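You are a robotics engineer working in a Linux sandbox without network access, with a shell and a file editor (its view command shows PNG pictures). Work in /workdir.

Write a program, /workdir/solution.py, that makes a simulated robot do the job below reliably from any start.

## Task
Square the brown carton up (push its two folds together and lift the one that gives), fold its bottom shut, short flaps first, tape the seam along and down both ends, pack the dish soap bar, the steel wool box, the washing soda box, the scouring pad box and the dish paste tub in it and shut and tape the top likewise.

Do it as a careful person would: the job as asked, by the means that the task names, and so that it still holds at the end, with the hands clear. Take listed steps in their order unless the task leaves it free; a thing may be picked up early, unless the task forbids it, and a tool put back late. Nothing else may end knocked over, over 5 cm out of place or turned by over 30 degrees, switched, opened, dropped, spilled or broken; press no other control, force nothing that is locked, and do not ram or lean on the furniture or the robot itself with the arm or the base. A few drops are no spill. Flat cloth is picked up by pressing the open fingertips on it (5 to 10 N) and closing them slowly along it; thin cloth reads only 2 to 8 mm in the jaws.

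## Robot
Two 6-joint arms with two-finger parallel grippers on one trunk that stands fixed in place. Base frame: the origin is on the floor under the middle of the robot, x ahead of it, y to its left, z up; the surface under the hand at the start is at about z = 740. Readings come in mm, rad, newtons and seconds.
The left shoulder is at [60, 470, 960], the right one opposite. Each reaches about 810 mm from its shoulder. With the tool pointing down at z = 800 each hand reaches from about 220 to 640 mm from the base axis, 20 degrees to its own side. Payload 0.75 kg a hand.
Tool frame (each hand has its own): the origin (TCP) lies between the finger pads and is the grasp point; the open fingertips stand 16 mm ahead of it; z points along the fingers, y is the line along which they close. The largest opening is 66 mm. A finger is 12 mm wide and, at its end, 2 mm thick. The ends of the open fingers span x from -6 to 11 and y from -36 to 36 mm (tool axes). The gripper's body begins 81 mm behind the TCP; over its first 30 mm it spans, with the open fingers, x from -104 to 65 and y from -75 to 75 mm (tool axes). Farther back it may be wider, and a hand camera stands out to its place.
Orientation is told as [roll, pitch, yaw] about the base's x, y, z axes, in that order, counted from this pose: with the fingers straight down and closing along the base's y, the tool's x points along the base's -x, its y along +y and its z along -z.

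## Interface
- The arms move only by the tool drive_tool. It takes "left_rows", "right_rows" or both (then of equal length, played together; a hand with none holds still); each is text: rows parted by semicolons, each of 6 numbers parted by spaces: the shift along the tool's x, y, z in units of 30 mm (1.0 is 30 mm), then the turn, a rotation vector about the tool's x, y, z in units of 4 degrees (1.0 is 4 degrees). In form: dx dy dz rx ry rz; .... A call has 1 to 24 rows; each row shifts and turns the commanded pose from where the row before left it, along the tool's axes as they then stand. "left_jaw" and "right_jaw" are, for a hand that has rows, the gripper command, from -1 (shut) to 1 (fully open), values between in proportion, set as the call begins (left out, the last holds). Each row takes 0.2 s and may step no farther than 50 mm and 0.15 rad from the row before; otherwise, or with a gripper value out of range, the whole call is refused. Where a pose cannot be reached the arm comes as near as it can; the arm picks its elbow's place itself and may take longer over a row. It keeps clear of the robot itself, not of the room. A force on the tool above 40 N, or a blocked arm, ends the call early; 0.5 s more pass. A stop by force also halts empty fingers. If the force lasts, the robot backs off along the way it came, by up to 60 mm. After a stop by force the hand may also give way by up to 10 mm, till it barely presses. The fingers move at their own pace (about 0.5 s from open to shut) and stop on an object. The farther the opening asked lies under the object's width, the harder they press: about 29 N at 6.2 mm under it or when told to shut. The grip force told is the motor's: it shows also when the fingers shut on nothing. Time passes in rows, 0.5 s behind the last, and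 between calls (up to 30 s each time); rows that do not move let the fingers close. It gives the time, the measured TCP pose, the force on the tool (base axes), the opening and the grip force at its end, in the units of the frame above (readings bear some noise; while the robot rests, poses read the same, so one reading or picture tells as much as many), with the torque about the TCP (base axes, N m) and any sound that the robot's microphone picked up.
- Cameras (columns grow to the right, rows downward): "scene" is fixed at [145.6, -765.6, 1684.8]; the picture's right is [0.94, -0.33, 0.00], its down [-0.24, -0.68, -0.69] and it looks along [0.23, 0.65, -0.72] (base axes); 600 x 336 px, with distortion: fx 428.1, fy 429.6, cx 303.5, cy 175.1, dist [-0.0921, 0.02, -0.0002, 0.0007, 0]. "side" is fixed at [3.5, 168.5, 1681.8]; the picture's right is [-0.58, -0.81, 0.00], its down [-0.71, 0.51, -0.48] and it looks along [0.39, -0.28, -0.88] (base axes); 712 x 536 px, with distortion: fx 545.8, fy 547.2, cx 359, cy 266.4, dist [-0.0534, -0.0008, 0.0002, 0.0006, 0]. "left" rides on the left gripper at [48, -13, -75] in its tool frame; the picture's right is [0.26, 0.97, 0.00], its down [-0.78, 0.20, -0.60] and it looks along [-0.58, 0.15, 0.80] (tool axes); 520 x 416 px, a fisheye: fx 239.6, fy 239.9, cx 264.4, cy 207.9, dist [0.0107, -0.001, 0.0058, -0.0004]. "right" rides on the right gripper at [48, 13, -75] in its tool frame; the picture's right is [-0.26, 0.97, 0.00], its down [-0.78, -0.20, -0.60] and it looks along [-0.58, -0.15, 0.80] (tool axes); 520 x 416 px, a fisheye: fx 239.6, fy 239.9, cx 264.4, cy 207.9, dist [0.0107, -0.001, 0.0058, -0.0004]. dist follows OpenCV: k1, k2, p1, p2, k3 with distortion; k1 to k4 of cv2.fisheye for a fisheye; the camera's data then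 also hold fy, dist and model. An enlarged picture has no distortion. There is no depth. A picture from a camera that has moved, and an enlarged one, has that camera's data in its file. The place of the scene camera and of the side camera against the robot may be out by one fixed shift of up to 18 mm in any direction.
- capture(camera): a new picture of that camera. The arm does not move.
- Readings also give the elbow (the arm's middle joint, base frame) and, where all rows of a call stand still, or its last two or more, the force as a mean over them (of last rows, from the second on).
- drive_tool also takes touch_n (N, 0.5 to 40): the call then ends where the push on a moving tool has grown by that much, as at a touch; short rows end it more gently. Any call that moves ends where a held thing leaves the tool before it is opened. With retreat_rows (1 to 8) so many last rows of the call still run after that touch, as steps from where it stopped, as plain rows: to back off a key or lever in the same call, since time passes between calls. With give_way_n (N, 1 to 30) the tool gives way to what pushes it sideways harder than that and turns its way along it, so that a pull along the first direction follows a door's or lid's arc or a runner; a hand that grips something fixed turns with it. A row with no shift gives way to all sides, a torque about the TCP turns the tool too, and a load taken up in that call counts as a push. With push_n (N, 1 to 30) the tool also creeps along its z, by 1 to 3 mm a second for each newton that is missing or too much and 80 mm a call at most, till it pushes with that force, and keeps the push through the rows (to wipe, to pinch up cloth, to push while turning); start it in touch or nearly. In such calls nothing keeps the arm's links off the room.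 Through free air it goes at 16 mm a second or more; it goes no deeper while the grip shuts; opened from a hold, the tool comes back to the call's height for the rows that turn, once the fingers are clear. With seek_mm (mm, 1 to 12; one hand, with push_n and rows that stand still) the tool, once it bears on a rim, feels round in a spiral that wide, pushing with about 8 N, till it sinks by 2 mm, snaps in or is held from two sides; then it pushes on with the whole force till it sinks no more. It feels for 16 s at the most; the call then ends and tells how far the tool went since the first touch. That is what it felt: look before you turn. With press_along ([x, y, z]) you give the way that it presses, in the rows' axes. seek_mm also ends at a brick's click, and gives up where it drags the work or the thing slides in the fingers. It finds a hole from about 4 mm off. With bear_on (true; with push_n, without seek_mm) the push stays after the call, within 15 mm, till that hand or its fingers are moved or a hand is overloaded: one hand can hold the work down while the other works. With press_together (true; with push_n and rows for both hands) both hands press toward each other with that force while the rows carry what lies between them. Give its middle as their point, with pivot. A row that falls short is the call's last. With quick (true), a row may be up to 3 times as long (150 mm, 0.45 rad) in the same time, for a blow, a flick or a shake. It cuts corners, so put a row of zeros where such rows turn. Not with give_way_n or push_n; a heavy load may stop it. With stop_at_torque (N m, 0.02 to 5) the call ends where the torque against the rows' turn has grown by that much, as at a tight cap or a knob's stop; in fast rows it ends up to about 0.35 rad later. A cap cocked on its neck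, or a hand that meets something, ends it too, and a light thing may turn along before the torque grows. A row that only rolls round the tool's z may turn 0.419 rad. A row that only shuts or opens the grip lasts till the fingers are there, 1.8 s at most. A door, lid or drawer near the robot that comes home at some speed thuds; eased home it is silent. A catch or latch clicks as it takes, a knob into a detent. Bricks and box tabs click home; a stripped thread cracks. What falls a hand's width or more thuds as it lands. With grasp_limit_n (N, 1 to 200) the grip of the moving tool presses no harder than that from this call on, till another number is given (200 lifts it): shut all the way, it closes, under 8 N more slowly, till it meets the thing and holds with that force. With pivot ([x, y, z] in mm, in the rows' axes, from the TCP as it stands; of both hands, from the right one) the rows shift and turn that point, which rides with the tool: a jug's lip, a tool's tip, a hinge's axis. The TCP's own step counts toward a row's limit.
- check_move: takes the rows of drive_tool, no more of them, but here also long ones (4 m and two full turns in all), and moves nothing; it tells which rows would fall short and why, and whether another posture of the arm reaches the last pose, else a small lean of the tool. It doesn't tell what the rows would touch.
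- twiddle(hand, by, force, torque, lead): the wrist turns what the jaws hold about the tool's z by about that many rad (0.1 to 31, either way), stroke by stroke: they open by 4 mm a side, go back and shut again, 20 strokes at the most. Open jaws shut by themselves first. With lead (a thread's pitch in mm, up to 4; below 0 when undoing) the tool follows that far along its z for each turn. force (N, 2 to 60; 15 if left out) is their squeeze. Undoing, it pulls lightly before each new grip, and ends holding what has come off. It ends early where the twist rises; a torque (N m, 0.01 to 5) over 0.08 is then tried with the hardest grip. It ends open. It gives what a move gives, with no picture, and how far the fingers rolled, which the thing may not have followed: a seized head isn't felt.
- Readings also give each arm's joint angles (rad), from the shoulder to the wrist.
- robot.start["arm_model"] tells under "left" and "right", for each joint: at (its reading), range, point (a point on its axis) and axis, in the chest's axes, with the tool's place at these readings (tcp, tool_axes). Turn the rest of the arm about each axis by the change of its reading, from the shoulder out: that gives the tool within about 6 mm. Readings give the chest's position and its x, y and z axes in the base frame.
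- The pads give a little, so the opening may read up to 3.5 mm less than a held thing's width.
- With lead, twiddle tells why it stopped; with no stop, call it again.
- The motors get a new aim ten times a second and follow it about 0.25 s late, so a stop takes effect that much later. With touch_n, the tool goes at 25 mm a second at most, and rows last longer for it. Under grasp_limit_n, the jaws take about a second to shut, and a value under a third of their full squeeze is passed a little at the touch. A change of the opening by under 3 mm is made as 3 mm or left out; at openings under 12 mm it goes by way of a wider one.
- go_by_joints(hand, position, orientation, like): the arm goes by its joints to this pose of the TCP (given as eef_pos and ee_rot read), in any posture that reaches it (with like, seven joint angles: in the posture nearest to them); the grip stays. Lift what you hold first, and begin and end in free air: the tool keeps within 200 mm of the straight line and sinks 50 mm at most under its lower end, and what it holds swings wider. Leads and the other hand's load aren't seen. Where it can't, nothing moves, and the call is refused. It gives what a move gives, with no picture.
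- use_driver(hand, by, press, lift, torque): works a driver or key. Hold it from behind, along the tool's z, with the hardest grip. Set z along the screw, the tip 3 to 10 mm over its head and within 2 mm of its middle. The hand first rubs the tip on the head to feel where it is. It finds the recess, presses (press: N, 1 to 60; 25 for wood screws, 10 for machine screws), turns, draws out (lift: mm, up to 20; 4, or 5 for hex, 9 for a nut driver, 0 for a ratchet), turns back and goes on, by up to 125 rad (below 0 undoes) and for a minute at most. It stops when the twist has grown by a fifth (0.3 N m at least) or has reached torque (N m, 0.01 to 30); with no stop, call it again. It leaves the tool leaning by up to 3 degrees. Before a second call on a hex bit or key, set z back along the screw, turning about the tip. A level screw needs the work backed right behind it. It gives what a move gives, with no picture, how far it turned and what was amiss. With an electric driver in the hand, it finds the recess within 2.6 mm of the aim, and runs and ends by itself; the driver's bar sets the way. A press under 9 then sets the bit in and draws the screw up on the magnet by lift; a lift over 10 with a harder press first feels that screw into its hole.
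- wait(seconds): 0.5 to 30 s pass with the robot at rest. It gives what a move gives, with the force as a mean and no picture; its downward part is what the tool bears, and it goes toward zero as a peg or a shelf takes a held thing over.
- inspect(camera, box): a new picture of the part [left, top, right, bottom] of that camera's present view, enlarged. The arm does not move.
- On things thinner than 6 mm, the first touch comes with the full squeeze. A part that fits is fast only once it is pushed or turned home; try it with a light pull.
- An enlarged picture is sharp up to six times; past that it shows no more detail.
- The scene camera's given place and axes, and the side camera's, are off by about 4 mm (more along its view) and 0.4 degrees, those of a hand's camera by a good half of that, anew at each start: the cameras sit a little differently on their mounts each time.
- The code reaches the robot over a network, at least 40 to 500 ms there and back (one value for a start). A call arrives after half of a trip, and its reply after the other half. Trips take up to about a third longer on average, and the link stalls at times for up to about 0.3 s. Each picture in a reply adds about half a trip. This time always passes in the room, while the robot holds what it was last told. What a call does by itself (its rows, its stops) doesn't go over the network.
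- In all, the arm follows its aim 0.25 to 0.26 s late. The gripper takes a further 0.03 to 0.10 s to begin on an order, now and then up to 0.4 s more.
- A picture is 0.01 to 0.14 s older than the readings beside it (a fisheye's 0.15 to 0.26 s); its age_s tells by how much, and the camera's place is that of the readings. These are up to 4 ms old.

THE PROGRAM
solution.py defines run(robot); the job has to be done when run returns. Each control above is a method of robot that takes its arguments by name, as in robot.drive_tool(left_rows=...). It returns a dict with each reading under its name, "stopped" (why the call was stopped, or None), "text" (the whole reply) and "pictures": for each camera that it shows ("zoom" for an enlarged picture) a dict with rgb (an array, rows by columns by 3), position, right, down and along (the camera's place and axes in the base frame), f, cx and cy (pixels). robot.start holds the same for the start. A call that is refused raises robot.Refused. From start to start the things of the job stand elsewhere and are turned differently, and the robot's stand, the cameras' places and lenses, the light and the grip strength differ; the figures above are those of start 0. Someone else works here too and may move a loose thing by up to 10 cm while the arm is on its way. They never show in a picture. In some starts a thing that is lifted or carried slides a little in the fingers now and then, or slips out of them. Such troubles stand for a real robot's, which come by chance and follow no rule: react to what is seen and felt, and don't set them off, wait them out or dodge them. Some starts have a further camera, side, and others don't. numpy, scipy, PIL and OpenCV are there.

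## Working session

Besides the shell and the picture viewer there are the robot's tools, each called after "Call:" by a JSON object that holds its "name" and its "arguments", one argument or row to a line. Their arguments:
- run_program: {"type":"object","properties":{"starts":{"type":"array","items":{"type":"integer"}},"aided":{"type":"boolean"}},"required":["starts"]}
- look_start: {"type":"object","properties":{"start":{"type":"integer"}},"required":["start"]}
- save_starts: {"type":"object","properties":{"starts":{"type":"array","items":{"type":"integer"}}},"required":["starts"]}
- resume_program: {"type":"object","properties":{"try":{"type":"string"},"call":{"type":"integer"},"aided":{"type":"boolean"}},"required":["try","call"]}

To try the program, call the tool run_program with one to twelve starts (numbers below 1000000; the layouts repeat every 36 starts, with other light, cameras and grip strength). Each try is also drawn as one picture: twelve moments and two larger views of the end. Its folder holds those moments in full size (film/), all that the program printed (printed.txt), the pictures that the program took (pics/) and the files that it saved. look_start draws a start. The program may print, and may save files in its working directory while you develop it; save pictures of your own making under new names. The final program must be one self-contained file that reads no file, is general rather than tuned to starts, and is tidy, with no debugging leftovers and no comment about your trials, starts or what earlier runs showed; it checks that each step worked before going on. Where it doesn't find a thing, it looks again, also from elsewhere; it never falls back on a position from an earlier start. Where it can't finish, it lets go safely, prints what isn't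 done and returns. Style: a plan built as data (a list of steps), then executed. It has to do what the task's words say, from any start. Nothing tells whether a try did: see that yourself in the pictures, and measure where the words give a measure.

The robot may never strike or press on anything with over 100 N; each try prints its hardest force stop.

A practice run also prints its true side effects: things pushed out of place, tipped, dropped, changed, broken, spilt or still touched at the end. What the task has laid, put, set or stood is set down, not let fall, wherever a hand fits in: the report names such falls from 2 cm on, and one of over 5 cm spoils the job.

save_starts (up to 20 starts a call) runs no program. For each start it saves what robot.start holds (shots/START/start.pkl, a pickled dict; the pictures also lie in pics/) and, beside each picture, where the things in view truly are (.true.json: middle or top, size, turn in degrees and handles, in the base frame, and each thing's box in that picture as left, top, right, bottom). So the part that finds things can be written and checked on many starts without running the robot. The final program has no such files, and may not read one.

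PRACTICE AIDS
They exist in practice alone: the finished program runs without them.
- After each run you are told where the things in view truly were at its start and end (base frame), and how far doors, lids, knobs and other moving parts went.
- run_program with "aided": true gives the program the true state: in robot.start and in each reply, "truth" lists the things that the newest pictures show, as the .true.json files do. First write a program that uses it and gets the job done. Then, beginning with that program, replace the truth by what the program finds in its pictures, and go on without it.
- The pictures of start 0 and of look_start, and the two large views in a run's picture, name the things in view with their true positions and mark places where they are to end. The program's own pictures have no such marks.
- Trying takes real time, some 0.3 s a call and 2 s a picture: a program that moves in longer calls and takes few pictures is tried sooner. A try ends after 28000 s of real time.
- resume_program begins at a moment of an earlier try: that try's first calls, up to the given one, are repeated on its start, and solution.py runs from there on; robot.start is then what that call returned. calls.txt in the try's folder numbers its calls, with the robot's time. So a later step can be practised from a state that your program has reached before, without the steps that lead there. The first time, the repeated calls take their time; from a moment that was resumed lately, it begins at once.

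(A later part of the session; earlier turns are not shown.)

Call:
{"name": "run_program", "arguments": {
  "starts": [20,24,0,33,1,5,9,4],
  "aided": true
}}

```text
start 20: the program ran to its end; ended at 502 s after 253 calls; force stops 0; side effects: none; picture: runs/069_start20/film.png
truly, at the start (base frame, mm): brown carton middle [441.0, 70.0, 742.0], turned -90.0 degrees; dish soap bar middle [344.0, -255.0, 755.0], turned -88.0 degrees; brown carton inside top [396.0, 70.0, 813.0], turned -90.0 degrees; steel wool box middle [425.0, -255.0, 760.0], turned -92.0 degrees; washing soda box middle [506.0, -255.0, 758.0], turned -89.0 degrees; scouring pad box middle [587.0, -255.0, 759.0], turned -91.0 degrees; dish paste tub middle [650.0, -343.0, 759.0], turned -104.0 degrees; brown carton left wall middle [441.0, 100.0, 748.0], turned to 2.0 degrees (shut 90.0, open 0.0); brown carton left bottom flap middle [359.0, 100.0, 748.0], turned to 0.0 degrees (shut 90.0, open 0.0); folded blue t-shirt middle [461.0, -424.0, 770.0], turned -89.0 degrees; brown carton front bottom flap middle [355.0, 70.0, 742.0], turned to 0.0 degrees (shut 90.0, open 0.0); folded cream t-shirt middle [467.0, -419.0, 750.0], turned -91.0 degrees; brown carton left top flap middle [523.0, 100.0, 748.0], turned to 0.0 degrees (shut 90.0, open 0.0); brown carton front top flap middle [527.0, 70.0, 742.0], turned to 0.0 degrees (shut 90.0, open 0.0); brown carton back wall middle [441.0, -70.0, 751.0], turned to 178.0 degrees (shut 90.0, open 0.0); brown carton back bottom flap middle [355.0, -70.0, 751.0], turned to 0.0 degrees (shut 90.0, open 0.0)
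truly, at the end (base frame, mm): brown carton middle [379.0, 13.0, 867.0], turned -93.0 degrees; dish soap bar middle [344.0, -255.0, 755.0], turned -88.0 degrees; brown carton inside top [347.0, 15.0, 789.0], turned -93.0 degrees; steel wool box middle [425.0, -255.0, 760.0], turned -92.0 degrees; washing soda box middle [506.0, -255.0, 758.0], turned -89.0 degrees; scouring pad box middle [587.0, -255.0, 759.0], turned -91.0 degrees; dish paste tub middle [650.0, -343.0, 759.0], turned -104.0 degrees; brown carton right top flap middle [267.0, -87.0, 892.0], turned to 0.0 degrees (shut 90.0, open 0.0); brown carton left top flap middle [277.0, 116.0, 892.0], turned to 1.2 degrees (shut 90.0, open 0.0); brown carton front top flap middle [328.0, 16.0, 937.0], turned to 0.5 degrees (shut 90.0, open 0.0); brown carton right wall middle [315.0, -89.0, 825.0], turned to 87.2 degrees (shut 90.0, open 0.0); brown carton left wall middle [325.0, 114.0, 825.0], turned to 87.2 degrees (shut 90.0, open 0.0); brown carton right bottom flap middle [344.0, -55.0, 785.0], turned to 88.7 degrees (shut 90.0, open 0.0); brown carton back top flap middle [212.0, 15.0, 853.0], turned to 0.5 degrees (shut 90.0, open 0.0); brown carton left bottom flap middle [353.0, 77.0, 787.0], turned to 88.7 degrees (shut 90.0, open 0.0); brown carton front bottom flap middle [398.0, 12.0, 792.0], turned to 52.4 degrees (shut 90.0, open 0.0)
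truly, parts that move: brown carton left wall turns from 90 (shut) to 0 (open) degrees: 2 at the start, 2 to 135 on the way, 87.2 at the end; brown carton left bottom flap turns from 90 (shut) to 0 (open) degrees: 0 at the start, 0 to 147.7 on the way, 88.7 at the end; brown carton front bottom flap turns from 90 (shut) to 0 (open) degrees: 0 at the start, 0 to 90.5 on the way, 52.4 at the end; brown carton left top flap turns from 90 (shut) to 0 (open) degrees: 0 at the start, 0 to 3.6 on the way, 1.2 at the end; brown carton front top flap turns from 90 (shut) to 0 (open) degrees: 0 at the start, 0 to 1.7 on the way, 0.5 at the end; brown carton back wall turns from 90 (shut) to 0 (open) degrees: 178 at the start, 45 to 178 on the way, 92.8 at the end; brown carton back bottom flap turns from 90 (shut) to 0 (open) degrees: 0 at the start, -9.4 to 90.4 on the way, 82.8 at the end; brown carton right bottom flap turns from 90 (shut) to 0 (open) degrees: -0 at the start, -0 to 147.1 on the way, 88.7 at the end
TROUBLE in 12 turn the carton over : the standing carton was not found

start 24: the program ran to its end; ended at 865 s after 482 calls; force stops 1, the hardest at 40 N; side effects: ct box back top is still touched; picture: runs/069_start24/film.png
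truly, at the start (base frame, mm): brown carton middle [308.0, 212.0, 742.0], turned -85.0 degrees; dish soap bar middle [297.0, -90.0, 755.0], turned -92.0 degrees; brown carton inside top [264.0, 208.0, 813.0], turned -85.0 degrees; steel wool box middle [373.0, -79.0, 760.0], turned -95.0 degrees; washing soda box middle [460.0, -71.0, 758.0], turned -87.0 degrees; scouring pad box middle [595.0, -99.0, 759.0], turned -114.0 degrees; dish paste tub middle [596.0, -249.0, 759.0], turned -94.0 degrees; brown carton left top flap middle [388.0, 250.0, 748.0], turned to 0.0 degrees (shut 90.0, open 0.0); brown carton front top flap middle [394.0, 220.0, 742.0], turned to 0.0 degrees (shut 90.0, open 0.0); brown carton left wall middle [306.0, 242.0, 748.0], turned to 2.0 degrees (shut 90.0, open 0.0); brown carton back top flap middle [407.0, 81.0, 751.0], turned to 0.0 degrees (shut 90.0, open 0.0); brown carton left bottom flap middle [223.0, 234.0, 748.0], turned to 0.0 degrees (shut 90.0, open 0.0); brown carton back wall middle [321.0, 73.0, 751.0], turned to 178.0 degrees (shut 90.0, open 0.0); brown carton front bottom flap middle [222.0, 204.0, 742.0], turned to 0.0 degrees (shut 90.0, open 0.0); red tape gun middle [600.0, 167.0, 769.0], turned 94.0 degrees; brown carton right bottom flap middle [242.0, 35.0, 744.0], turned to -0.0 degrees (shut 90.0, open 0.0)
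truly, at the end (base frame, mm): brown carton middle [467.0, 45.0, 793.0], turned -97.0 degrees; dish soap bar middle [419.0, 64.0, 761.0], turned 178.0 degrees; brown carton inside top [396.0, 53.0, 748.0], turned -97.0 degrees; steel wool box middle [424.0, 29.0, 792.0], turned 177.0 degrees; washing soda box middle [420.0, -18.0, 770.0], turned -178.0 degrees; scouring pad box middle [422.0, 26.0, 832.0], turned 174.0 degrees; dish paste tub middle [428.0, -24.0, 818.0], turned -180.0 degrees; brown carton back top flap middle [320.0, 56.0, 878.0], turned to -4.8 degrees (shut 90.0, open 0.0); brown carton back wall middle [324.0, 56.0, 792.0], turned to 92.4 degrees (shut 90.0, open 0.0); brown carton right top flap middle [385.0, -33.0, 870.0], turned to 30.3 degrees (shut 90.0, open 0.0); brown carton back bottom flap middle [359.0, 51.0, 742.0], turned to 89.9 degrees (shut 90.0, open 0.0); brown carton left top flap middle [404.0, 116.0, 840.0], turned to 89.2 degrees (shut 90.0, open 0.0); brown carton right wall middle [384.0, -51.0, 792.0], turned to 87.6 degrees (shut 90.0, open 0.0); brown carton right bottom flap middle [387.0, -15.0, 746.0], turned to 89.7 degrees (shut 90.0, open 0.0); brown carton left wall middle [407.0, 151.0, 793.0], turned to 87.6 degrees (shut 90.0, open 0.0); brown carton front top flap middle [467.0, 45.0, 879.0], turned to -1.1 degrees (shut 90.0, open 0.0)
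truly, parts that move: brown carton left top flap turns from 90 (shut) to 0 (open) degrees: 0 at the start, 0 to 147.6 on the way, 89.2 at the end; brown carton front top flap turns from 90 (shut) to 0 (open) degrees: 0 at the start, -3.7 to 1.5 on the way, -1.1 at the end; brown carton left wall turns from 90 (shut) to 0 (open) degrees: 2 at the start, 2 to 135 on the way, 87.6 at the end; brown carton back top flap turns from 90 (shut) to 0 (open) degrees: 0 at the start, -7.5 to 9.6 on the way, -4.8 at the end; brown carton left bottom flap turns from 90 (shut) to 0 (open) degrees: 0 at the start, 0 to 147.3 on the way, 89.7 at the end; brown carton back wall turns from 90 (shut) to 0 (open) degrees: 178 at the start, 45 to 178 on the way, 92.4 at the end; brown carton front bottom flap turns from 90 (shut) to 0 (open) degrees: 0 at the start, 0 to 90.4 on the way, 89.9 at the end; brown carton right bottom flap turns from 90 (shut) to 0 (open) degrees: -0 at the start, -0 to 147.7 on the way, 89.7 at the end
TROUBLE in 21 fold the long top flaps : the standing carton was not found

start 0: the program ran to its end; ended at 242 s after 103 calls; force stops 1, the hardest at 40 N; side effects: none; picture: runs/069_start0/film.png
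truly, at the start (base frame, mm): brown carton middle [344.0, 105.0, 742.0], turned -65.0 degrees; dish soap bar middle [293.0, -170.0, 755.0], turned -79.0 degrees; brown carton inside top [303.0, 86.0, 813.0], turned -65.0 degrees; steel wool box middle [377.0, -204.0, 760.0], turned -86.0 degrees; washing soda box middle [455.0, -193.0, 758.0], turned 77.0 degrees; scouring pad box middle [543.0, -201.0, 759.0], turned -87.0 degrees; dish paste tub middle [634.0, -155.0, 759.0], turned 177.0 degrees; brown carton left wall middle [331.0, 132.0, 748.0], turned to 2.0 degrees (shut 90.0, open 0.0); brown carton left top flap middle [406.0, 166.0, 748.0], turned to 0.0 degrees (shut 90.0, open 0.0); brown carton left bottom flap middle [256.0, 98.0, 748.0], turned to 0.0 degrees (shut 90.0, open 0.0); brown carton front top flap middle [422.0, 141.0, 742.0], turned to 0.0 degrees (shut 90.0, open 0.0); brown carton front bottom flap middle [265.0, 69.0, 742.0], turned to 0.0 degrees (shut 90.0, open 0.0); purple t-shirt middle [487.0, -605.0, 762.0], its own corners (two of the hem, then the upper outer ends) [[454.0, -625.0, 746.0], [435.0, -614.0, 742.0], [507.0, -658.0, 743.0], [416.0, -557.0, 741.0]], the middle of its top edge [530.0, -588.0, 744.0], 25% lying open; brown carton back wall middle [402.0, -22.0, 751.0], turned to 178.0 degrees (shut 90.0, open 0.0); brown carton back top flap middle [480.0, 13.0, 751.0], turned to 0.0 degrees (shut 90.0, open 0.0); brown carton back bottom flap middle [323.0, -58.0, 751.0], turned to 0.0 degrees (shut 90.0, open 0.0)
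truly, at the end (base frame, mm): brown carton middle [407.0, 34.0, 742.0], turned -92.0 degrees; dish soap bar middle [293.0, -172.0, 755.0], turned -80.0 degrees; brown carton inside top [363.0, 35.0, 814.0], turned -92.0 degrees; steel wool box middle [377.0, -204.0, 760.0], turned -86.0 degrees; washing soda box middle [455.0, -193.0, 758.0], turned 77.0 degrees; scouring pad box middle [543.0, -201.0, 759.0], turned -87.0 degrees; dish paste tub middle [634.0, -155.0, 759.0], turned 177.0 degrees; brown carton back bottom flap middle [316.0, -91.0, 802.0], turned to 0.0 degrees (shut 90.0, open 0.0); brown carton back wall middle [403.0, -94.0, 802.0], turned to 156.5 degrees (shut 90.0, open 0.0); brown carton right bottom flap middle [319.0, -128.0, 771.0], turned to 1.4 degrees (shut 90.0, open 0.0); brown carton right wall middle [401.0, -131.0, 770.0], turned to 23.5 degrees (shut 90.0, open 0.0); brown carton back top flap middle [489.0, -98.0, 801.0], turned to 0.0 degrees (shut 90.0, open 0.0); folded blue t-shirt middle [411.0, -374.0, 770.0], turned -89.0 degrees; brown carton right top flap middle [484.0, -134.0, 770.0], turned to 0.1 degrees (shut 90.0, open 0.0); brown carton left bottom flap middle [326.0, 73.0, 774.0], turned to -0.0 degrees (shut 90.0, open 0.0); folded cream t-shirt middle [417.0, -369.0, 750.0], turned -91.0 degrees
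truly, parts that move: brown carton left wall turns from 90 (shut) to 0 (open) degrees: 2 at the start, 2 to 49.2 on the way, 23.5 at the end; brown carton left top flap turns from 90 (shut) to 0 (open) degrees: 0 at the start, 0 to 0 on the way, 0 at the end; brown carton left bottom flap turns from 90 (shut) to 0 (open) degrees: 0 at the start, 0 to 0 on the way, -0 at the end; brown carton front top flap turns from 90 (shut) to 0 (open) degrees: 0 at the start, 0 to 0.3 on the way, 0.3 at the end; brown carton front bottom flap turns from 90 (shut) to 0 (open) degrees: 0 at the start, 0 to 0.7 on the way, 0.7 at the end; brown carton back wall turns from 90 (shut) to 0 (open) degrees: 178 at the start, 130.8 to 178 on the way, 156.5 at the end; brown carton back top flap turns from 90 (shut) to 0 (open) degrees: 0 at the start, 0 to 0 on the way, 0 at the end; brown carton back bottom flap turns from 90 (shut) to 0 (open) degrees: 0 at the start, 0 to 0 on the way, 0 at the end
TROUBLE in 3 square the carton up : the carton could not be squared up

start 33: the program ran to its end; ended at 267 s after 113 calls; force stops 3, the hardest at 44 N; side effects: none; picture: runs/069_start33/film.png
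truly, at the start (base frame, mm): brown carton middle [421.0, 199.0, 742.0], turned -97.0 degrees; dish soap bar middle [324.0, -163.0, 755.0], turned -15.0 degrees; brown carton inside top [377.0, 204.0, 813.0], turned -97.0 degrees; steel wool box middle [427.0, -92.0, 760.0], turned -101.0 degrees; washing soda box middle [639.0, -277.0, 758.0], turned -90.0 degrees; scouring pad box middle [518.0, -123.0, 759.0], turned 8.0 degrees; dish paste tub middle [634.0, -165.0, 759.0], turned -170.0 degrees; brown carton left bottom flap middle [343.0, 239.0, 748.0], turned to 0.0 degrees (shut 90.0, open 0.0); brown carton front bottom flap middle [336.0, 209.0, 742.0], turned to 0.0 degrees (shut 90.0, open 0.0); brown carton left wall middle [425.0, 229.0, 748.0], turned to 2.0 degrees (shut 90.0, open 0.0); brown carton back bottom flap middle [319.0, 70.0, 751.0], turned to 0.0 degrees (shut 90.0, open 0.0); brown carton left top flap middle [507.0, 219.0, 748.0], turned to 0.0 degrees (shut 90.0, open 0.0); brown carton back wall middle [405.0, 60.0, 751.0], turned to 178.0 degrees (shut 90.0, open 0.0); brown carton front top flap middle [507.0, 189.0, 742.0], turned to 0.0 degrees (shut 90.0, open 0.0); brown carton right wall middle [401.0, 30.0, 744.0], turned to 2.0 degrees (shut 90.0, open 0.0); purple t-shirt middle [537.0, -555.0, 762.0], its own corners (two of the hem, then the upper outer ends) [[504.0, -575.0, 746.0], [485.0, -564.0, 742.0], [557.0, -608.0, 743.0], [466.0, -507.0, 741.0]], the middle of its top edge [580.0, -538.0, 744.0], 25% lying open
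truly, at the end (base frame, mm): brown carton middle [406.0, 195.0, 742.0], turned -90.0 degrees; dish soap bar middle [324.0, -163.0, 755.0], turned -15.0 degrees; brown carton inside top [361.0, 195.0, 813.0], turned -90.0 degrees; steel wool box middle [448.0, -146.0, 760.0], turned -89.0 degrees; washing soda box middle [639.0, -277.0, 758.0], turned -90.0 degrees; scouring pad box middle [520.0, -129.0, 759.0], turned 1.0 degrees; dish paste tub middle [634.0, -165.0, 759.0], turned -170.0 degrees; brown carton left bottom flap middle [323.0, 231.0, 773.0], turned to 0.0 degrees (shut 90.0, open 0.0); brown carton left wall middle [406.0, 231.0, 773.0], turned to 22.9 degrees (shut 90.0, open 0.0); brown carton left top flap middle [488.0, 231.0, 773.0], turned to 0.0 degrees (shut 90.0, open 0.0); brown carton back bottom flap middle [320.0, 66.0, 800.0], turned to 0.0 degrees (shut 90.0, open 0.0); brown carton front bottom flap middle [319.0, 195.0, 742.0], turned to 0.4 degrees (shut 90.0, open 0.0); brown carton back wall middle [406.0, 66.0, 800.0], turned to 157.1 degrees (shut 90.0, open 0.0); folded blue t-shirt middle [461.0, -324.0, 770.0], turned -89.0 degrees; folded cream t-shirt middle [467.0, -319.0, 750.0], turned -91.0 degrees; brown carton back top flap middle [492.0, 66.0, 800.0], turned to 0.0 degrees (shut 90.0, open 0.0)
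truly, parts that move: brown carton left bottom flap turns from 90 (shut) to 0 (open) degrees: 0 at the start, 0 to 0 on the way, 0 at the end; brown carton front bottom flap turns from 90 (shut) to 0 (open) degrees: 0 at the start, 0 to 0.4 on the way, 0.4 at the end; brown carton left wall turns from 90 (shut) to 0 (open) degrees: 2 at the start, 2 to 49.7 on the way, 22.9 at the end; brown carton back bottom flap turns from 90 (shut) to 0 (open) degrees: 0 at the start, 0 to 0 on the way, 0 at the end; brown carton left top flap turns from 90 (shut) to 0 (open) degrees: 0 at the start, 0 to 0 on the way, 0 at the end; brown carton back wall turns from 90 (shut) to 0 (open) degrees: 178 at the start, 130.4 to 178 on the way, 157.1 at the end; brown carton front top flap turns from 90 (shut) to 0 (open) degrees: 0 at the start, 0 to 0.2 on the way, 0.2 at the end; brown carton right wall turns from 90 (shut) to 0 (open) degrees: 2 at the start, 2 to 49.6 on the way, 22.9 at the end
TROUBLE in 3 square the carton up : the carton could not be squared up

start 1: the program ran to its end; ended at 270 s after 122 calls; force stops 1, the hardest at 40 N; side effects: none; picture: runs/069_start1/film.png
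truly, at the start (base frame, mm): dish soap bar middle [341.0, -135.0, 755.0], turned -166.0 degrees; brown carton inside top [363.0, 147.0, 813.0], turned -61.0 degrees; steel wool box middle [439.0, -156.0, 760.0], turned -87.0 degrees; washing soda box middle [533.0, -126.0, 758.0], turned -156.0 degrees; scouring pad box middle [630.0, -206.0, 759.0], turned -91.0 degrees; dish paste tub middle [729.0, -230.0, 759.0], turned 85.0 degrees; brown carton left bottom flap middle [315.0, 156.0, 748.0], turned to 0.0 degrees (shut 90.0, open 0.0); brown carton front bottom flap middle [327.0, 127.0, 742.0], turned to 0.0 degrees (shut 90.0, open 0.0); brown carton left wall middle [388.0, 195.0, 748.0], turned to 2.0 degrees (shut 90.0, open 0.0); brown carton back bottom flap middle [394.0, 5.0, 751.0], turned to 0.0 degrees (shut 90.0, open 0.0); brown carton left top flap middle [460.0, 235.0, 748.0], turned to 0.0 degrees (shut 90.0, open 0.0); brown carton back wall middle [470.0, 47.0, 751.0], turned to 178.0 degrees (shut 90.0, open 0.0); brown carton front top flap middle [478.0, 211.0, 742.0], turned to 0.0 degrees (shut 90.0, open 0.0); brown carton right bottom flap middle [412.0, -20.0, 744.0], turned to -0.0 degrees (shut 90.0, open 0.0); brown carton right wall middle [484.0, 20.0, 744.0], turned to 2.0 degrees (shut 90.0, open 0.0); brown carton back top flap middle [545.0, 88.0, 751.0], turned to 0.0 degrees (shut 90.0, open 0.0)
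truly, at the end (base frame, mm): brown carton middle [413.0, 195.0, 742.0], turned -91.0 degrees; dish soap bar middle [341.0, -135.0, 755.0], turned -166.0 degrees; brown carton inside top [368.0, 196.0, 813.0], turned -91.0 degrees; steel wool box middle [439.0, -156.0, 760.0], turned -87.0 degrees; washing soda box middle [533.0, -126.0, 758.0], turned -156.0 degrees; scouring pad box middle [630.0, -206.0, 759.0], turned -91.0 degrees; dish paste tub middle [729.0, -230.0, 759.0], turned 85.0 degrees; brown carton left bottom flap middle [331.0, 227.0, 748.0], turned to 0.0 degrees (shut 90.0, open 0.0); brown carton left wall middle [413.0, 225.0, 748.0], turned to 2.0 degrees (shut 90.0, open 0.0); brown carton front bottom flap middle [327.0, 197.0, 742.0], turned to 0.2 degrees (shut 90.0, open 0.0); folded blue t-shirt middle [461.0, -324.0, 770.0], turned -89.0 degrees; brown carton left top flap middle [496.0, 224.0, 748.0], turned to 0.0 degrees (shut 90.0, open 0.0); folded cream t-shirt middle [467.0, -319.0, 750.0], turned -91.0 degrees; brown carton front top flap middle [499.0, 194.0, 742.0], turned to 0.1 degrees (shut 90.0, open 0.0); brown carton back bottom flap middle [324.0, 57.0, 751.0], turned to 0.0 degrees (shut 90.0, open 0.0); brown carton back wall middle [411.0, 55.0, 751.0], turned to 178.0 degrees (shut 90.0, open 0.0)
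truly, parts that move: brown carton left bottom flap turns from 90 (shut) to 0 (open) degrees: 0 at the start, 0 to 0 on the way, 0 at the end; brown carton front bottom flap turns from 90 (shut) to 0 (open) degrees: 0 at the start, 0 to 0.2 on the way, 0.2 at the end; brown carton left wall turns from 90 (shut) to 0 (open) degrees: 2 at the start, 2 to 8.9 on the way, 2 at the end; brown carton back bottom flap turns from 90 (shut) to 0 (open) degrees: 0 at the start, 0 to 0 on the way, 0 at the end; brown carton left top flap turns from 90 (shut) to 0 (open) degrees: 0 at the start, 0 to 0 on the way, 0 at the end; brown carton back wall turns from 90 (shut) to 0 (open) degrees: 178 at the start, 171.1 to 178 on the way, 178 at the end; brown carton front top flap turns from 90 (shut) to 0 (open) degrees: 0 at the start, 0 to 0.1 on the way, 0.1 at the end; brown carton right bottom flap turns from 90 (shut) to 0 (open) degrees: -0 at the start, -0 to 0.1 on the way, 0.1 at the end
TROUBLE in 3 square the carton up : the carton could not be squared up

start 5: the program ran to its end; ended at 224 s after 96 calls; force stops 1, the hardest at 40 N; side effects: none; picture: runs/069_start5/film.png
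truly, at the start (base frame, mm): brown carton middle [447.0, 58.0, 742.0], turned -92.0 degrees; dish soap bar middle [378.0, -247.0, 755.0], turned -82.0 degrees; brown carton inside top [402.0, 59.0, 813.0], turned -92.0 degrees; steel wool box middle [464.0, -244.0, 760.0], turned -96.0 degrees; washing soda box middle [544.0, -248.0, 758.0], turned -97.0 degrees; scouring pad box middle [633.0, -245.0, 759.0], turned -101.0 degrees; dish paste tub middle [723.0, -293.0, 759.0], turned -69.0 degrees; brown carton left bottom flap middle [365.0, 90.0, 748.0], turned to 0.0 degrees (shut 90.0, open 0.0); brown carton front bottom flap middle [360.0, 60.0, 742.0], turned to 0.0 degrees (shut 90.0, open 0.0); brown carton left wall middle [447.0, 88.0, 748.0], turned to 2.0 degrees (shut 90.0, open 0.0); brown carton back bottom flap middle [356.0, -79.0, 751.0], turned to 0.0 degrees (shut 90.0, open 0.0); brown carton left top flap middle [530.0, 86.0, 748.0], turned to 0.0 degrees (shut 90.0, open 0.0); brown carton back wall middle [442.0, -82.0, 751.0], turned to 178.0 degrees (shut 90.0, open 0.0); brown carton front top flap middle [533.0, 55.0, 742.0], turned to 0.0 degrees (shut 90.0, open 0.0); brown carton right bottom flap middle [359.0, -110.0, 744.0], turned to -0.0 degrees (shut 90.0, open 0.0); brown carton right wall middle [441.0, -112.0, 744.0], turned to 2.0 degrees (shut 90.0, open 0.0)
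truly, at the end (base frame, mm): brown carton middle [416.0, -8.0, 742.0], turned -89.0 degrees; dish soap bar middle [378.0, -247.0, 755.0], turned -82.0 degrees; brown carton inside top [371.0, -9.0, 813.0], turned -89.0 degrees; steel wool box middle [464.0, -245.0, 760.0], turned -95.0 degrees; washing soda box middle [544.0, -248.0, 758.0], turned -97.0 degrees; scouring pad box middle [633.0, -245.0, 759.0], turned -101.0 degrees; dish paste tub middle [723.0, -293.0, 759.0], turned -69.0 degrees; brown carton back bottom flap middle [333.0, -140.0, 799.0], turned to 0.0 degrees (shut 90.0, open 0.0); brown carton back wall middle [419.0, -138.0, 799.0], turned to 157.7 degrees (shut 90.0, open 0.0); brown carton right bottom flap middle [338.0, -176.0, 769.0], turned to 0.1 degrees (shut 90.0, open 0.0); brown carton right wall middle [420.0, -174.0, 769.0], turned to 22.3 degrees (shut 90.0, open 0.0); brown carton back top flap middle [505.0, -136.0, 799.0], turned to 0.0 degrees (shut 90.0, open 0.0); brown carton right top flap middle [502.0, -172.0, 769.0], turned to 0.0 degrees (shut 90.0, open 0.0); brown carton left bottom flap middle [333.0, 26.0, 772.0], turned to 0.0 degrees (shut 90.0, open 0.0); brown carton front bottom flap middle [330.0, -10.0, 742.0], turned to 0.6 degrees (shut 90.0, open 0.0); brown carton left wall middle [415.0, 28.0, 772.0], turned to 22.3 degrees (shut 90.0, open 0.0)
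truly, parts that move: brown carton left bottom flap turns from 90 (shut) to 0 (open) degrees: 0 at the start, 0 to 0 on the way, 0 at the end; brown carton front bottom flap turns from 90 (shut) to 0 (open) degrees: 0 at the start, 0 to 0.6 on the way, 0.6 at the end; brown carton left wall turns from 90 (shut) to 0 (open) degrees: 2 at the start, 2 to 51.1 on the way, 22.3 at the end; brown carton back bottom flap turns from 90 (shut) to 0 (open) degrees: 0 at the start, 0 to 0 on the way, 0 at the end; brown carton left top flap turns from 90 (shut) to 0 (open) degrees: 0 at the start, 0 to 0 on the way, 0 at the end; brown carton back wall turns from 90 (shut) to 0 (open) degrees: 178 at the start, 128.9 to 178 on the way, 157.7 at the end; brown carton front top flap turns from 90 (shut) to 0 (open) degrees: 0 at the start, 0 to 0.1 on the way, 0.1 at the end; brown carton right bottom flap turns from 90 (shut) to 0 (open) degrees: -0 at the start, -0 to 0.1 on the way, 0.1 at the end
TROUBLE in 3 square the carton up : the carton could not be squared up

start 9: the program ran to its end; ended at 516 s after 268 calls; force stops 2, the hardest at 48 N; side effects: none; picture: runs/069_start9/film.png
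truly, at the start (base frame, mm): dish soap bar middle [300.0, -273.0, 755.0], turned -92.0 degrees; brown carton inside top [347.0, 30.0, 813.0], turned -97.0 degrees; steel wool box middle [392.0, -272.0, 760.0], turned -70.0 degrees; washing soda box middle [615.0, -294.0, 758.0], turned 95.0 degrees; scouring pad box middle [541.0, -250.0, 759.0], turned -98.0 degrees; dish paste tub middle [689.0, -299.0, 759.0], turned -2.0 degrees; brown carton left bottom flap middle [313.0, 65.0, 748.0], turned to 0.0 degrees (shut 90.0, open 0.0); brown carton left wall middle [395.0, 54.0, 748.0], turned to 2.0 degrees (shut 90.0, open 0.0); folded blue t-shirt middle [411.0, -474.0, 770.0], turned -89.0 degrees; brown carton front bottom flap middle [305.0, 36.0, 742.0], turned to 0.0 degrees (shut 90.0, open 0.0); folded cream t-shirt middle [417.0, -469.0, 750.0], turned -91.0 degrees; brown carton left top flap middle [477.0, 44.0, 748.0], turned to 0.0 degrees (shut 90.0, open 0.0); brown carton front top flap middle [477.0, 14.0, 742.0], turned to 0.0 degrees (shut 90.0, open 0.0); brown carton back bottom flap middle [287.0, -103.0, 751.0], turned to 0.0 degrees (shut 90.0, open 0.0); brown carton back wall middle [373.0, -114.0, 751.0], turned to 178.0 degrees (shut 90.0, open 0.0); brown carton right top flap middle [451.0, -155.0, 744.0], turned to -0.0 degrees (shut 90.0, open 0.0)
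truly, at the end (base frame, mm): brown carton middle [175.0, 60.0, 856.0], turned -90.0 degrees; dish soap bar middle [300.0, -273.0, 755.0], turned -92.0 degrees; brown carton inside top [245.0, 60.0, 903.0], turned -90.0 degrees; steel wool box middle [395.0, -278.0, 760.0], turned -70.0 degrees; washing soda box middle [615.0, -294.0, 758.0], turned 95.0 degrees; scouring pad box middle [541.0, -250.0, 759.0], turned -98.0 degrees; dish paste tub middle [689.0, -299.0, 759.0], turned -2.0 degrees; brown carton left bottom flap middle [244.0, 123.0, 905.0], turned to 90.0 degrees (shut 90.0, open 0.0); brown carton left wall middle [247.0, 159.0, 858.0], turned to 87.2 degrees (shut 90.0, open 0.0); brown carton back bottom flap middle [281.0, 54.0, 910.0], turned to 90.3 degrees (shut 90.0, open 0.0); brown carton front bottom flap middle [209.0, 60.0, 908.0], turned to 90.3 degrees (shut 90.0, open 0.0); brown carton right bottom flap middle [247.0, -9.0, 905.0], turned to 90.0 degrees (shut 90.0, open 0.0); brown carton back wall middle [318.0, 54.0, 861.0], turned to 92.8 degrees (shut 90.0, open 0.0); brown carton right wall middle [247.0, -45.0, 858.0], turned to 87.2 degrees (shut 90.0, open 0.0); brown carton left top flap middle [250.0, 158.0, 776.0], turned to 1.7 degrees (shut 90.0, open 0.0); brown carton back top flap middle [326.0, 54.0, 775.0], turned to -7.6 degrees (shut 90.0, open 0.0)
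truly, parts that move: brown carton left bottom flap turns from 90 (shut) to 0 (open) degrees: 0 at the start, 0 to 148.1 on the way, 90 at the end; brown carton left wall turns from 90 (shut) to 0 (open) degrees: 2 at the start, 2 to 135 on the way, 87.2 at the end; brown carton front bottom flap turns from 90 (shut) to 0 (open) degrees: 0 at the start, 0 to 90.5 on the way, 90.3 at the end; brown carton left top flap turns from 90 (shut) to 0 (open) degrees: 0 at the start, -2.2 to 3.1 on the way, 1.7 at the end; brown carton front top flap turns from 90 (shut) to 0 (open) degrees: 0 at the start, -0.6 to 3.7 on the way, 3.5 at the end; brown carton back bottom flap turns from 90 (shut) to 0 (open) degrees: 0 at the start, -9.2 to 90.4 on the way, 90.3 at the end; brown carton back wall turns from 90 (shut) to 0 (open) degrees: 178 at the start, 45 to 178 on the way, 92.8 at the end; brown carton right top flap turns from 90 (shut) to 0 (open) degrees: -0 at the start, -0 to 0.7 on the way, 0.7 at the end
TROUBLE in 13 place it for packing : the standing carton was not found

start 4: the program ran to its end; ended at 466 s after 241 calls; force stops 0; side effects: ct box back bottom is still touched; picture: runs/069_start4/film.png
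truly, at the start (base frame, mm): brown carton middle [331.0, 3.0, 742.0], turned -67.0 degrees; dish soap bar middle [287.0, -303.0, 755.0], turned -93.0 degrees; brown carton inside top [290.0, -14.0, 813.0], turned -67.0 degrees; steel wool box middle [367.0, -307.0, 760.0], turned -88.0 degrees; washing soda box middle [455.0, -281.0, 758.0], turned -94.0 degrees; scouring pad box middle [537.0, -305.0, 759.0], turned -91.0 degrees; dish paste tub middle [617.0, -327.0, 759.0], turned 61.0 degrees; folded blue t-shirt middle [411.0, -474.0, 770.0], turned -89.0 degrees; folded cream t-shirt middle [417.0, -469.0, 750.0], turned -91.0 degrees; brown carton left wall middle [319.0, 31.0, 748.0], turned to 2.0 degrees (shut 90.0, open 0.0); brown carton left top flap middle [395.0, 63.0, 748.0], turned to 0.0 degrees (shut 90.0, open 0.0); brown carton front top flap middle [411.0, 36.0, 742.0], turned to 0.0 degrees (shut 90.0, open 0.0); brown carton left bottom flap middle [243.0, -1.0, 748.0], turned to 0.0 degrees (shut 90.0, open 0.0); brown carton front bottom flap middle [251.0, -30.0, 742.0], turned to 0.0 degrees (shut 90.0, open 0.0); brown carton back wall middle [385.0, -126.0, 751.0], turned to 178.0 degrees (shut 90.0, open 0.0); brown carton back top flap middle [465.0, -93.0, 751.0], turned to 0.0 degrees (shut 90.0, open 0.0)
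truly, at the end (base frame, mm): brown carton middle [373.0, 286.0, 941.0], turned -76.0 degrees; dish soap bar middle [287.0, -303.0, 755.0], turned -93.0 degrees; brown carton inside top [354.0, 309.0, 1020.0], turned -76.0 degrees; steel wool box middle [367.0, -307.0, 760.0], turned -88.0 degrees; washing soda box middle [455.0, -281.0, 758.0], turned -94.0 degrees; scouring pad box middle [537.0, -305.0, 759.0], turned -91.0 degrees; dish paste tub middle [617.0, -327.0, 759.0], turned 61.0 degrees; brown carton back bottom flap middle [361.0, 316.0, 1056.0], turned to 90.0 degrees (shut 90.0, open 0.0); brown carton right bottom flap middle [368.0, 245.0, 1045.0], turned to 90.3 degrees (shut 90.0, open 0.0); brown carton back wall middle [419.0, 335.0, 1068.0], turned to 92.8 degrees (shut 90.0, open 0.0); brown carton front bottom flap middle [337.0, 294.0, 991.0], turned to 89.7 degrees (shut 90.0, open 0.0); brown carton right wall middle [419.0, 217.0, 1038.0], turned to 87.2 degrees (shut 90.0, open 0.0); brown carton left bottom flap middle [337.0, 366.0, 999.0], turned to 90.0 degrees (shut 90.0, open 0.0); brown carton left wall middle [373.0, 404.0, 972.0], turned to 87.2 degrees (shut 90.0, open 0.0); brown carton back top flap middle [498.0, 343.0, 1036.0], turned to 1.3 degrees (shut 90.0, open 0.0); brown carton right top flap middle [495.0, 225.0, 1007.0], turned to 0.0 degrees (shut 90.0, open 0.0)
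truly, parts that move: brown carton left wall turns from 90 (shut) to 0 (open) degrees: 2 at the start, 2 to 135 on the way, 87.2 at the end; brown carton left top flap turns from 90 (shut) to 0 (open) degrees: 0 at the start, 0 to 0 on the way, -0 at the end; brown carton front top flap turns from 90 (shut) to 0 (open) degrees: 0 at the start, 0 to 9.9 on the way, 1.1 at the end; brown carton left bottom flap turns from 90 (shut) to 0 (open) degrees: 0 at the start, 0 to 147.8 on the way, 90 at the end; brown carton front bottom flap turns from 90 (shut) to 0 (open) degrees: 0 at the start, 0 to 90.4 on the way, 89.7 at the end; brown carton back wall turns from 90 (shut) to 0 (open) degrees: 178 at the start, 45 to 178 on the way, 92.8 at the end; brown carton back top flap turns from 90 (shut) to 0 (open) degrees: 0 at the start, -1.9 to 1.6 on the way, 1.3 at the end; brown carton back bottom flap turns from 90 (shut) to 0 (open) degrees: 0 at the start, -7.8 to 90.4 on the way, 90 at the end
TROUBLE in 11 check the tape : the standing carton was not found
```

```bash
cd /workdir; for s in 0 33 1 5; do echo "=== $s"; cut -c1-260 runs/069_start$s/log.txt | grep -v "eyes #.*\(soap\|soda\|wool\|pad\|tub:\)" | tail -22; done
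```

```text
=== 0
   eyes #37 survey: [377.08, 51.51, 115.73] [610.0, 130.0, 90.0] [[377.88, 50.67, 115.79], [614.96, 126.48, 90.55]] 0.95 234.0 286.0
== 0 look the table over done at call 46 t=104
   eyes #53 flat carton: [412.5, 83.57, 92.44] 1.0 481
== 1 line the flat carton up done at call 53 t=118
== 2 draw the tape gun nearer done at call 53 t=118
#60 up: l[403.6 267.1 798.7] d[-0.9 -1.7 -0.7] F[-2. -1. -4.] r[ 418.2 -107.3  785.7] d[ -1.9  -7.1 -13.8] F[-1.  0. -4.]  box[412.5  67.  746. ] 91 tilt0
   eyes #64 lying carton: [416.66, 78.38, 92.33, 2.77] 1.01 477
   eyes #71 flat carton: [409.94, 83.02, 89.2] 1.0 500
  [75] stopped in row 8 (right hand): the force on the tool passed its limit at 40 N (the readings are from after the stop); the commanded pose is now the measured one
#79 up: l[411.9 190.4 742.3] d[0.4 1.2 1.2] F[-5.  5.  5.] r[410.2 -12.7 851.9] d[ 1.4 -1.9  2.7] F[-7. -6.  1.] Lw=48 box[406.   64.5 859. ] 89 tilt25
   eyes #83 lying carton: [410.46, 86.16, 89.7, 23.31] 0.94 457
#89 up: l[411.2 199.3 742.4] d[ 0.  -0.5  1.3] F[-4.  3.  4.] r[409.7  -2.8 850.8] d[-0.5 -2.5  1.7] F[-7. -6.  1.] Lw=22 box[406.5  21.  769.5] 88 tilt0
   eyes #93 lying carton: [411.49, 31.66, 89.43, 22.53] 0.93 448
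#99 up: l[413.6 147.3 742.5] d[0.9 2.3 1.4] F[-5.  4.  4.] r[411.1 -57.  852.3] d[ 0.4 -2.   3.1] F[-5. -6.  3.] Lw=24 box[405.  -30.5 772.5] 88 tilt0
   eyes #103 lying carton: [411.03, -19.91, 88.95, 24.26] 0.96 456
TROUBLE in 3 square the carton up : the carton could not be squared up
=== 33
   eyes #37 survey: [411.6, 131.66, 83.39] [670.0, 100.0, 80.0] [[412.89, 130.77, 83.37], [665.71, 102.85, 82.28]] 0.95 274.0 328.0
== 0 look the table over done at call 54 t=122
   eyes #61 flat carton: [409.18, 127.51, 90.18] 0.99 475
== 1 line the flat carton up done at call 61 t=135
== 2 draw the tape gun nearer done at call 61 t=135
  [64] stopped in row 7 (right hand): the force on the tool passed its limit at 40 N (the readings are from after the stop); the commanded pose is now the measured one
#69 up: l[410.3 235.8 743.6] d[1.4 2.  2.6] F[-5.  4.  5.] r[410.6  32.2 849.8] d[ 1.1 -1.4  0.7] F[-6. -9. -0.]  box[413.   61.5 746. ] 91 tilt0
   eyes #73 lying carton: [412.52, 62.47, 90.52, 2.32] 0.94 502
   eyes #80 flat carton: [408.41, 125.94, 90.27] 1.0 494
#87 up: l[406.7 313.4 799.5] d[-0.8  1.8  0.3] F[-1.  0. -5.] r[410.5 -57.8 799.1] d[ 1.3 -0.4 -0.6] F[-0. -1. -3.] Lw=5 box[409. 123. 750.] 90 tilt0
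   eyes #91 lying carton: [408.45, 124.68, 90.22, 5.25] 1.0 448
  [95] stopped in row 11 (left hand): the force on the tool passed its limit at 40 N (the readings are from after the stop); the commanded pose is now the measured one
#99 up: l[411.4 234.  742.9] d[3.3 2.9 1.9] F[-6.  6.  8.] r[409.7  29.7 851. ] d[ 0.9 -1.1  1.9] F[-6. -8.  2.] Lw=48 box[410.5 116.  859. ] 90 tilt26
   eyes #103 lying carton: [404.31, 132.81, 89.79, 23.71] 0.98 407
  [107] stopped in row 5 (left hand): the force on the tool passed its limit at 44 N (the readings are from after the stop); the commanded pose is now the measured one
#109 up: l[406.4 322.2 741.6] d[ 1.3 -0.   0.2] F[2. 1. 0.] r[403.9  44.1 852.8] d[-0.3 -2.4  3.6] F[-7. -9.  1.] Lw=23 box[406.  130.5 771. ] 90 tilt0
   eyes #113 lying carton: [403.93, 132.17, 89.84, 23.78] 0.97 411
TROUBLE in 3 square the carton up : the carton could not be squared up
=== 1
   eyes #37 survey: [431.33, 113.78, 119.54] [650.0, 110.0, 100.0] [[432.3, 112.96, 119.5], [670.38, 113.88, 94.67]] 0.96 272.0 332.0
== 0 look the table over done at call 46 t=96
   eyes #53 flat carton: [411.95, 127.5, 91.93] 1.0 451
== 1 line the flat carton up done at call 53 t=110
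   eyes #62 tape gun: [619.53, 103.69, 97.44] 0.5 59
   eyes #62 tape gun: [619.52, 103.72, 122.36] 0.92 108
== 2 draw the tape gun nearer done at call 63 t=132
#70 up: l[401.2 315.6 796.1] d[-4.5  2.5 -3. ] F[-0.  0. -5.] r[417.7 -63.8 785.7] d[ -0.3  -7.5 -13.8] F[ 0.  1. -5.]  box[417.5 120.  746. ] 91 tilt0
   eyes #74 lying carton: [413.21, 126.44, 91.3, 2.5] 1.0 468
#81 up: l[403.1 316.4 795.6] d[-5.8  4.3 -3.6] F[-1. -0. -5.] r[416.3 -65.7 784.9] d[ -0.9  -8.2 -14.5] F[-2. -1. -5.]  box[419.5 120.  746. ] 90 tilt0
   eyes #85 lying carton: [415.02, 125.99, 90.75, 2.47] 1.0 480
   eyes #92 flat carton: [408.29, 129.81, 89.47] 1.0 479
  [96] stopped in row 6 (right hand): the force on the tool passed its limit at 40 N (the readings are from after the stop); the commanded pose is now the measured one
#100 up: l[405.1 244.8 740.5] d[-4.2  8.4 -0.2] F[-6.  5.  9.] r[406.9  33.2 849.7] d[-0.5 -2.6  0.6] F[-7. -8.  0.]  box[413.  69. 746.] 90 tilt0
   eyes #104 lying carton: [409.16, 74.32, 90.48, 2.74] 0.98 515
   eyes #111 flat carton: [409.18, 128.83, 89.8] 1.0 493
#118 up: l[404.8 322.7 793.8] d[-4.9  7.9 -5.2] F[-1.  0. -4.] r[408.6 -58.6 797.1] d[ 0.1 -3.9 -2.5] F[-0.  0. -4.]  box[411.5 125.  746. ] 89 tilt0
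   eyes #122 lying carton: [407.37, 131.39, 89.52, 2.39] 1.0 472
TROUBLE in 3 square the carton up : the carton could not be squared up
=== 5
   eyes #37 survey: [440.91, -14.29, 87.67] [700.0, 0.0, 100.0] [[440.64, -14.51, 87.64], [717.27, 4.36, 93.71]] 0.95 314.0 222.0
== 0 look the table over done at call 46 t=103
  IKWARN #49 left near 397 far 443 room 0.54 q4 0.14 dq 0.04 [-0.79, 0.69, 1.69, -0.13, 0.24, 0.19]
  IKWARN #50 left near 397 far 399 room 0.64 q4 0.14 dq 0.05 [-0.79, 0.58, 1.9, -0.24, 0.14, 0.29]
   eyes #53 flat carton: [412.55, 21.07, 90.31] 1.0 548
== 1 line the flat carton up done at call 53 t=116
== 2 draw the tape gun nearer done at call 53 t=116
  [57] stopped in row 6 (right hand): the force on the tool passed its limit at 40 N (the readings are from after the stop); the commanded pose is now the measured one
#60 up: l[408.7 208.8 798.8] d[-2.7  2.2 -0.5] F[-0. -0. -5.] r[ 408.7 -166.5  796.8] d[-4.7 -4.1 -2.8] F[-1. -1. -6.]  box[418.   21.5 746. ] 91 tilt0
   eyes #64 lying carton: [414.36, 19.32, 90.5, 2.33] 0.99 543
#72 up: l[414.1 127.2 742.5] d[0.6 1.6 1.5] F[-6.  5.  3.] r[415.9 -77.7 850.4] d[ 0.7 -3.1  1.3] F[-6. -6.  1.] Lw=50 box[417.   14.  857.5] 91 tilt24
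   eyes #76 lying carton: [411.08, 26.15, 90.3, 24.12] 0.98 507
#82 up: l[413.1 141.  744.5] d[2.5 0.9 3.4] F[-4.  4.  4.] r[411.2 -63.1 851.3] d[-0.3 -3.1  2.2] F[-6. -5.  2.] Lw=22 box[417.  -22.5 770. ] 91 tilt0
   eyes #86 lying carton: [412.89, -25.05, 90.35, 22.7] 0.97 504
#92 up: l[414.   89.5 745.1] d[1.7 1.1 4. ] F[-5.  6.  6.] r[ 413.4 -115.7  851.4] d[-0.  -3.9  2.3] F[-3. -4.  2.] Lw=22 box[417.5 -73.  770.5] 91 tilt0
   eyes #96 lying carton: [412.76, -72.5, 90.63, 22.48] 0.68 338
TROUBLE in 3 square the carton up : the carton could not be squared up
```

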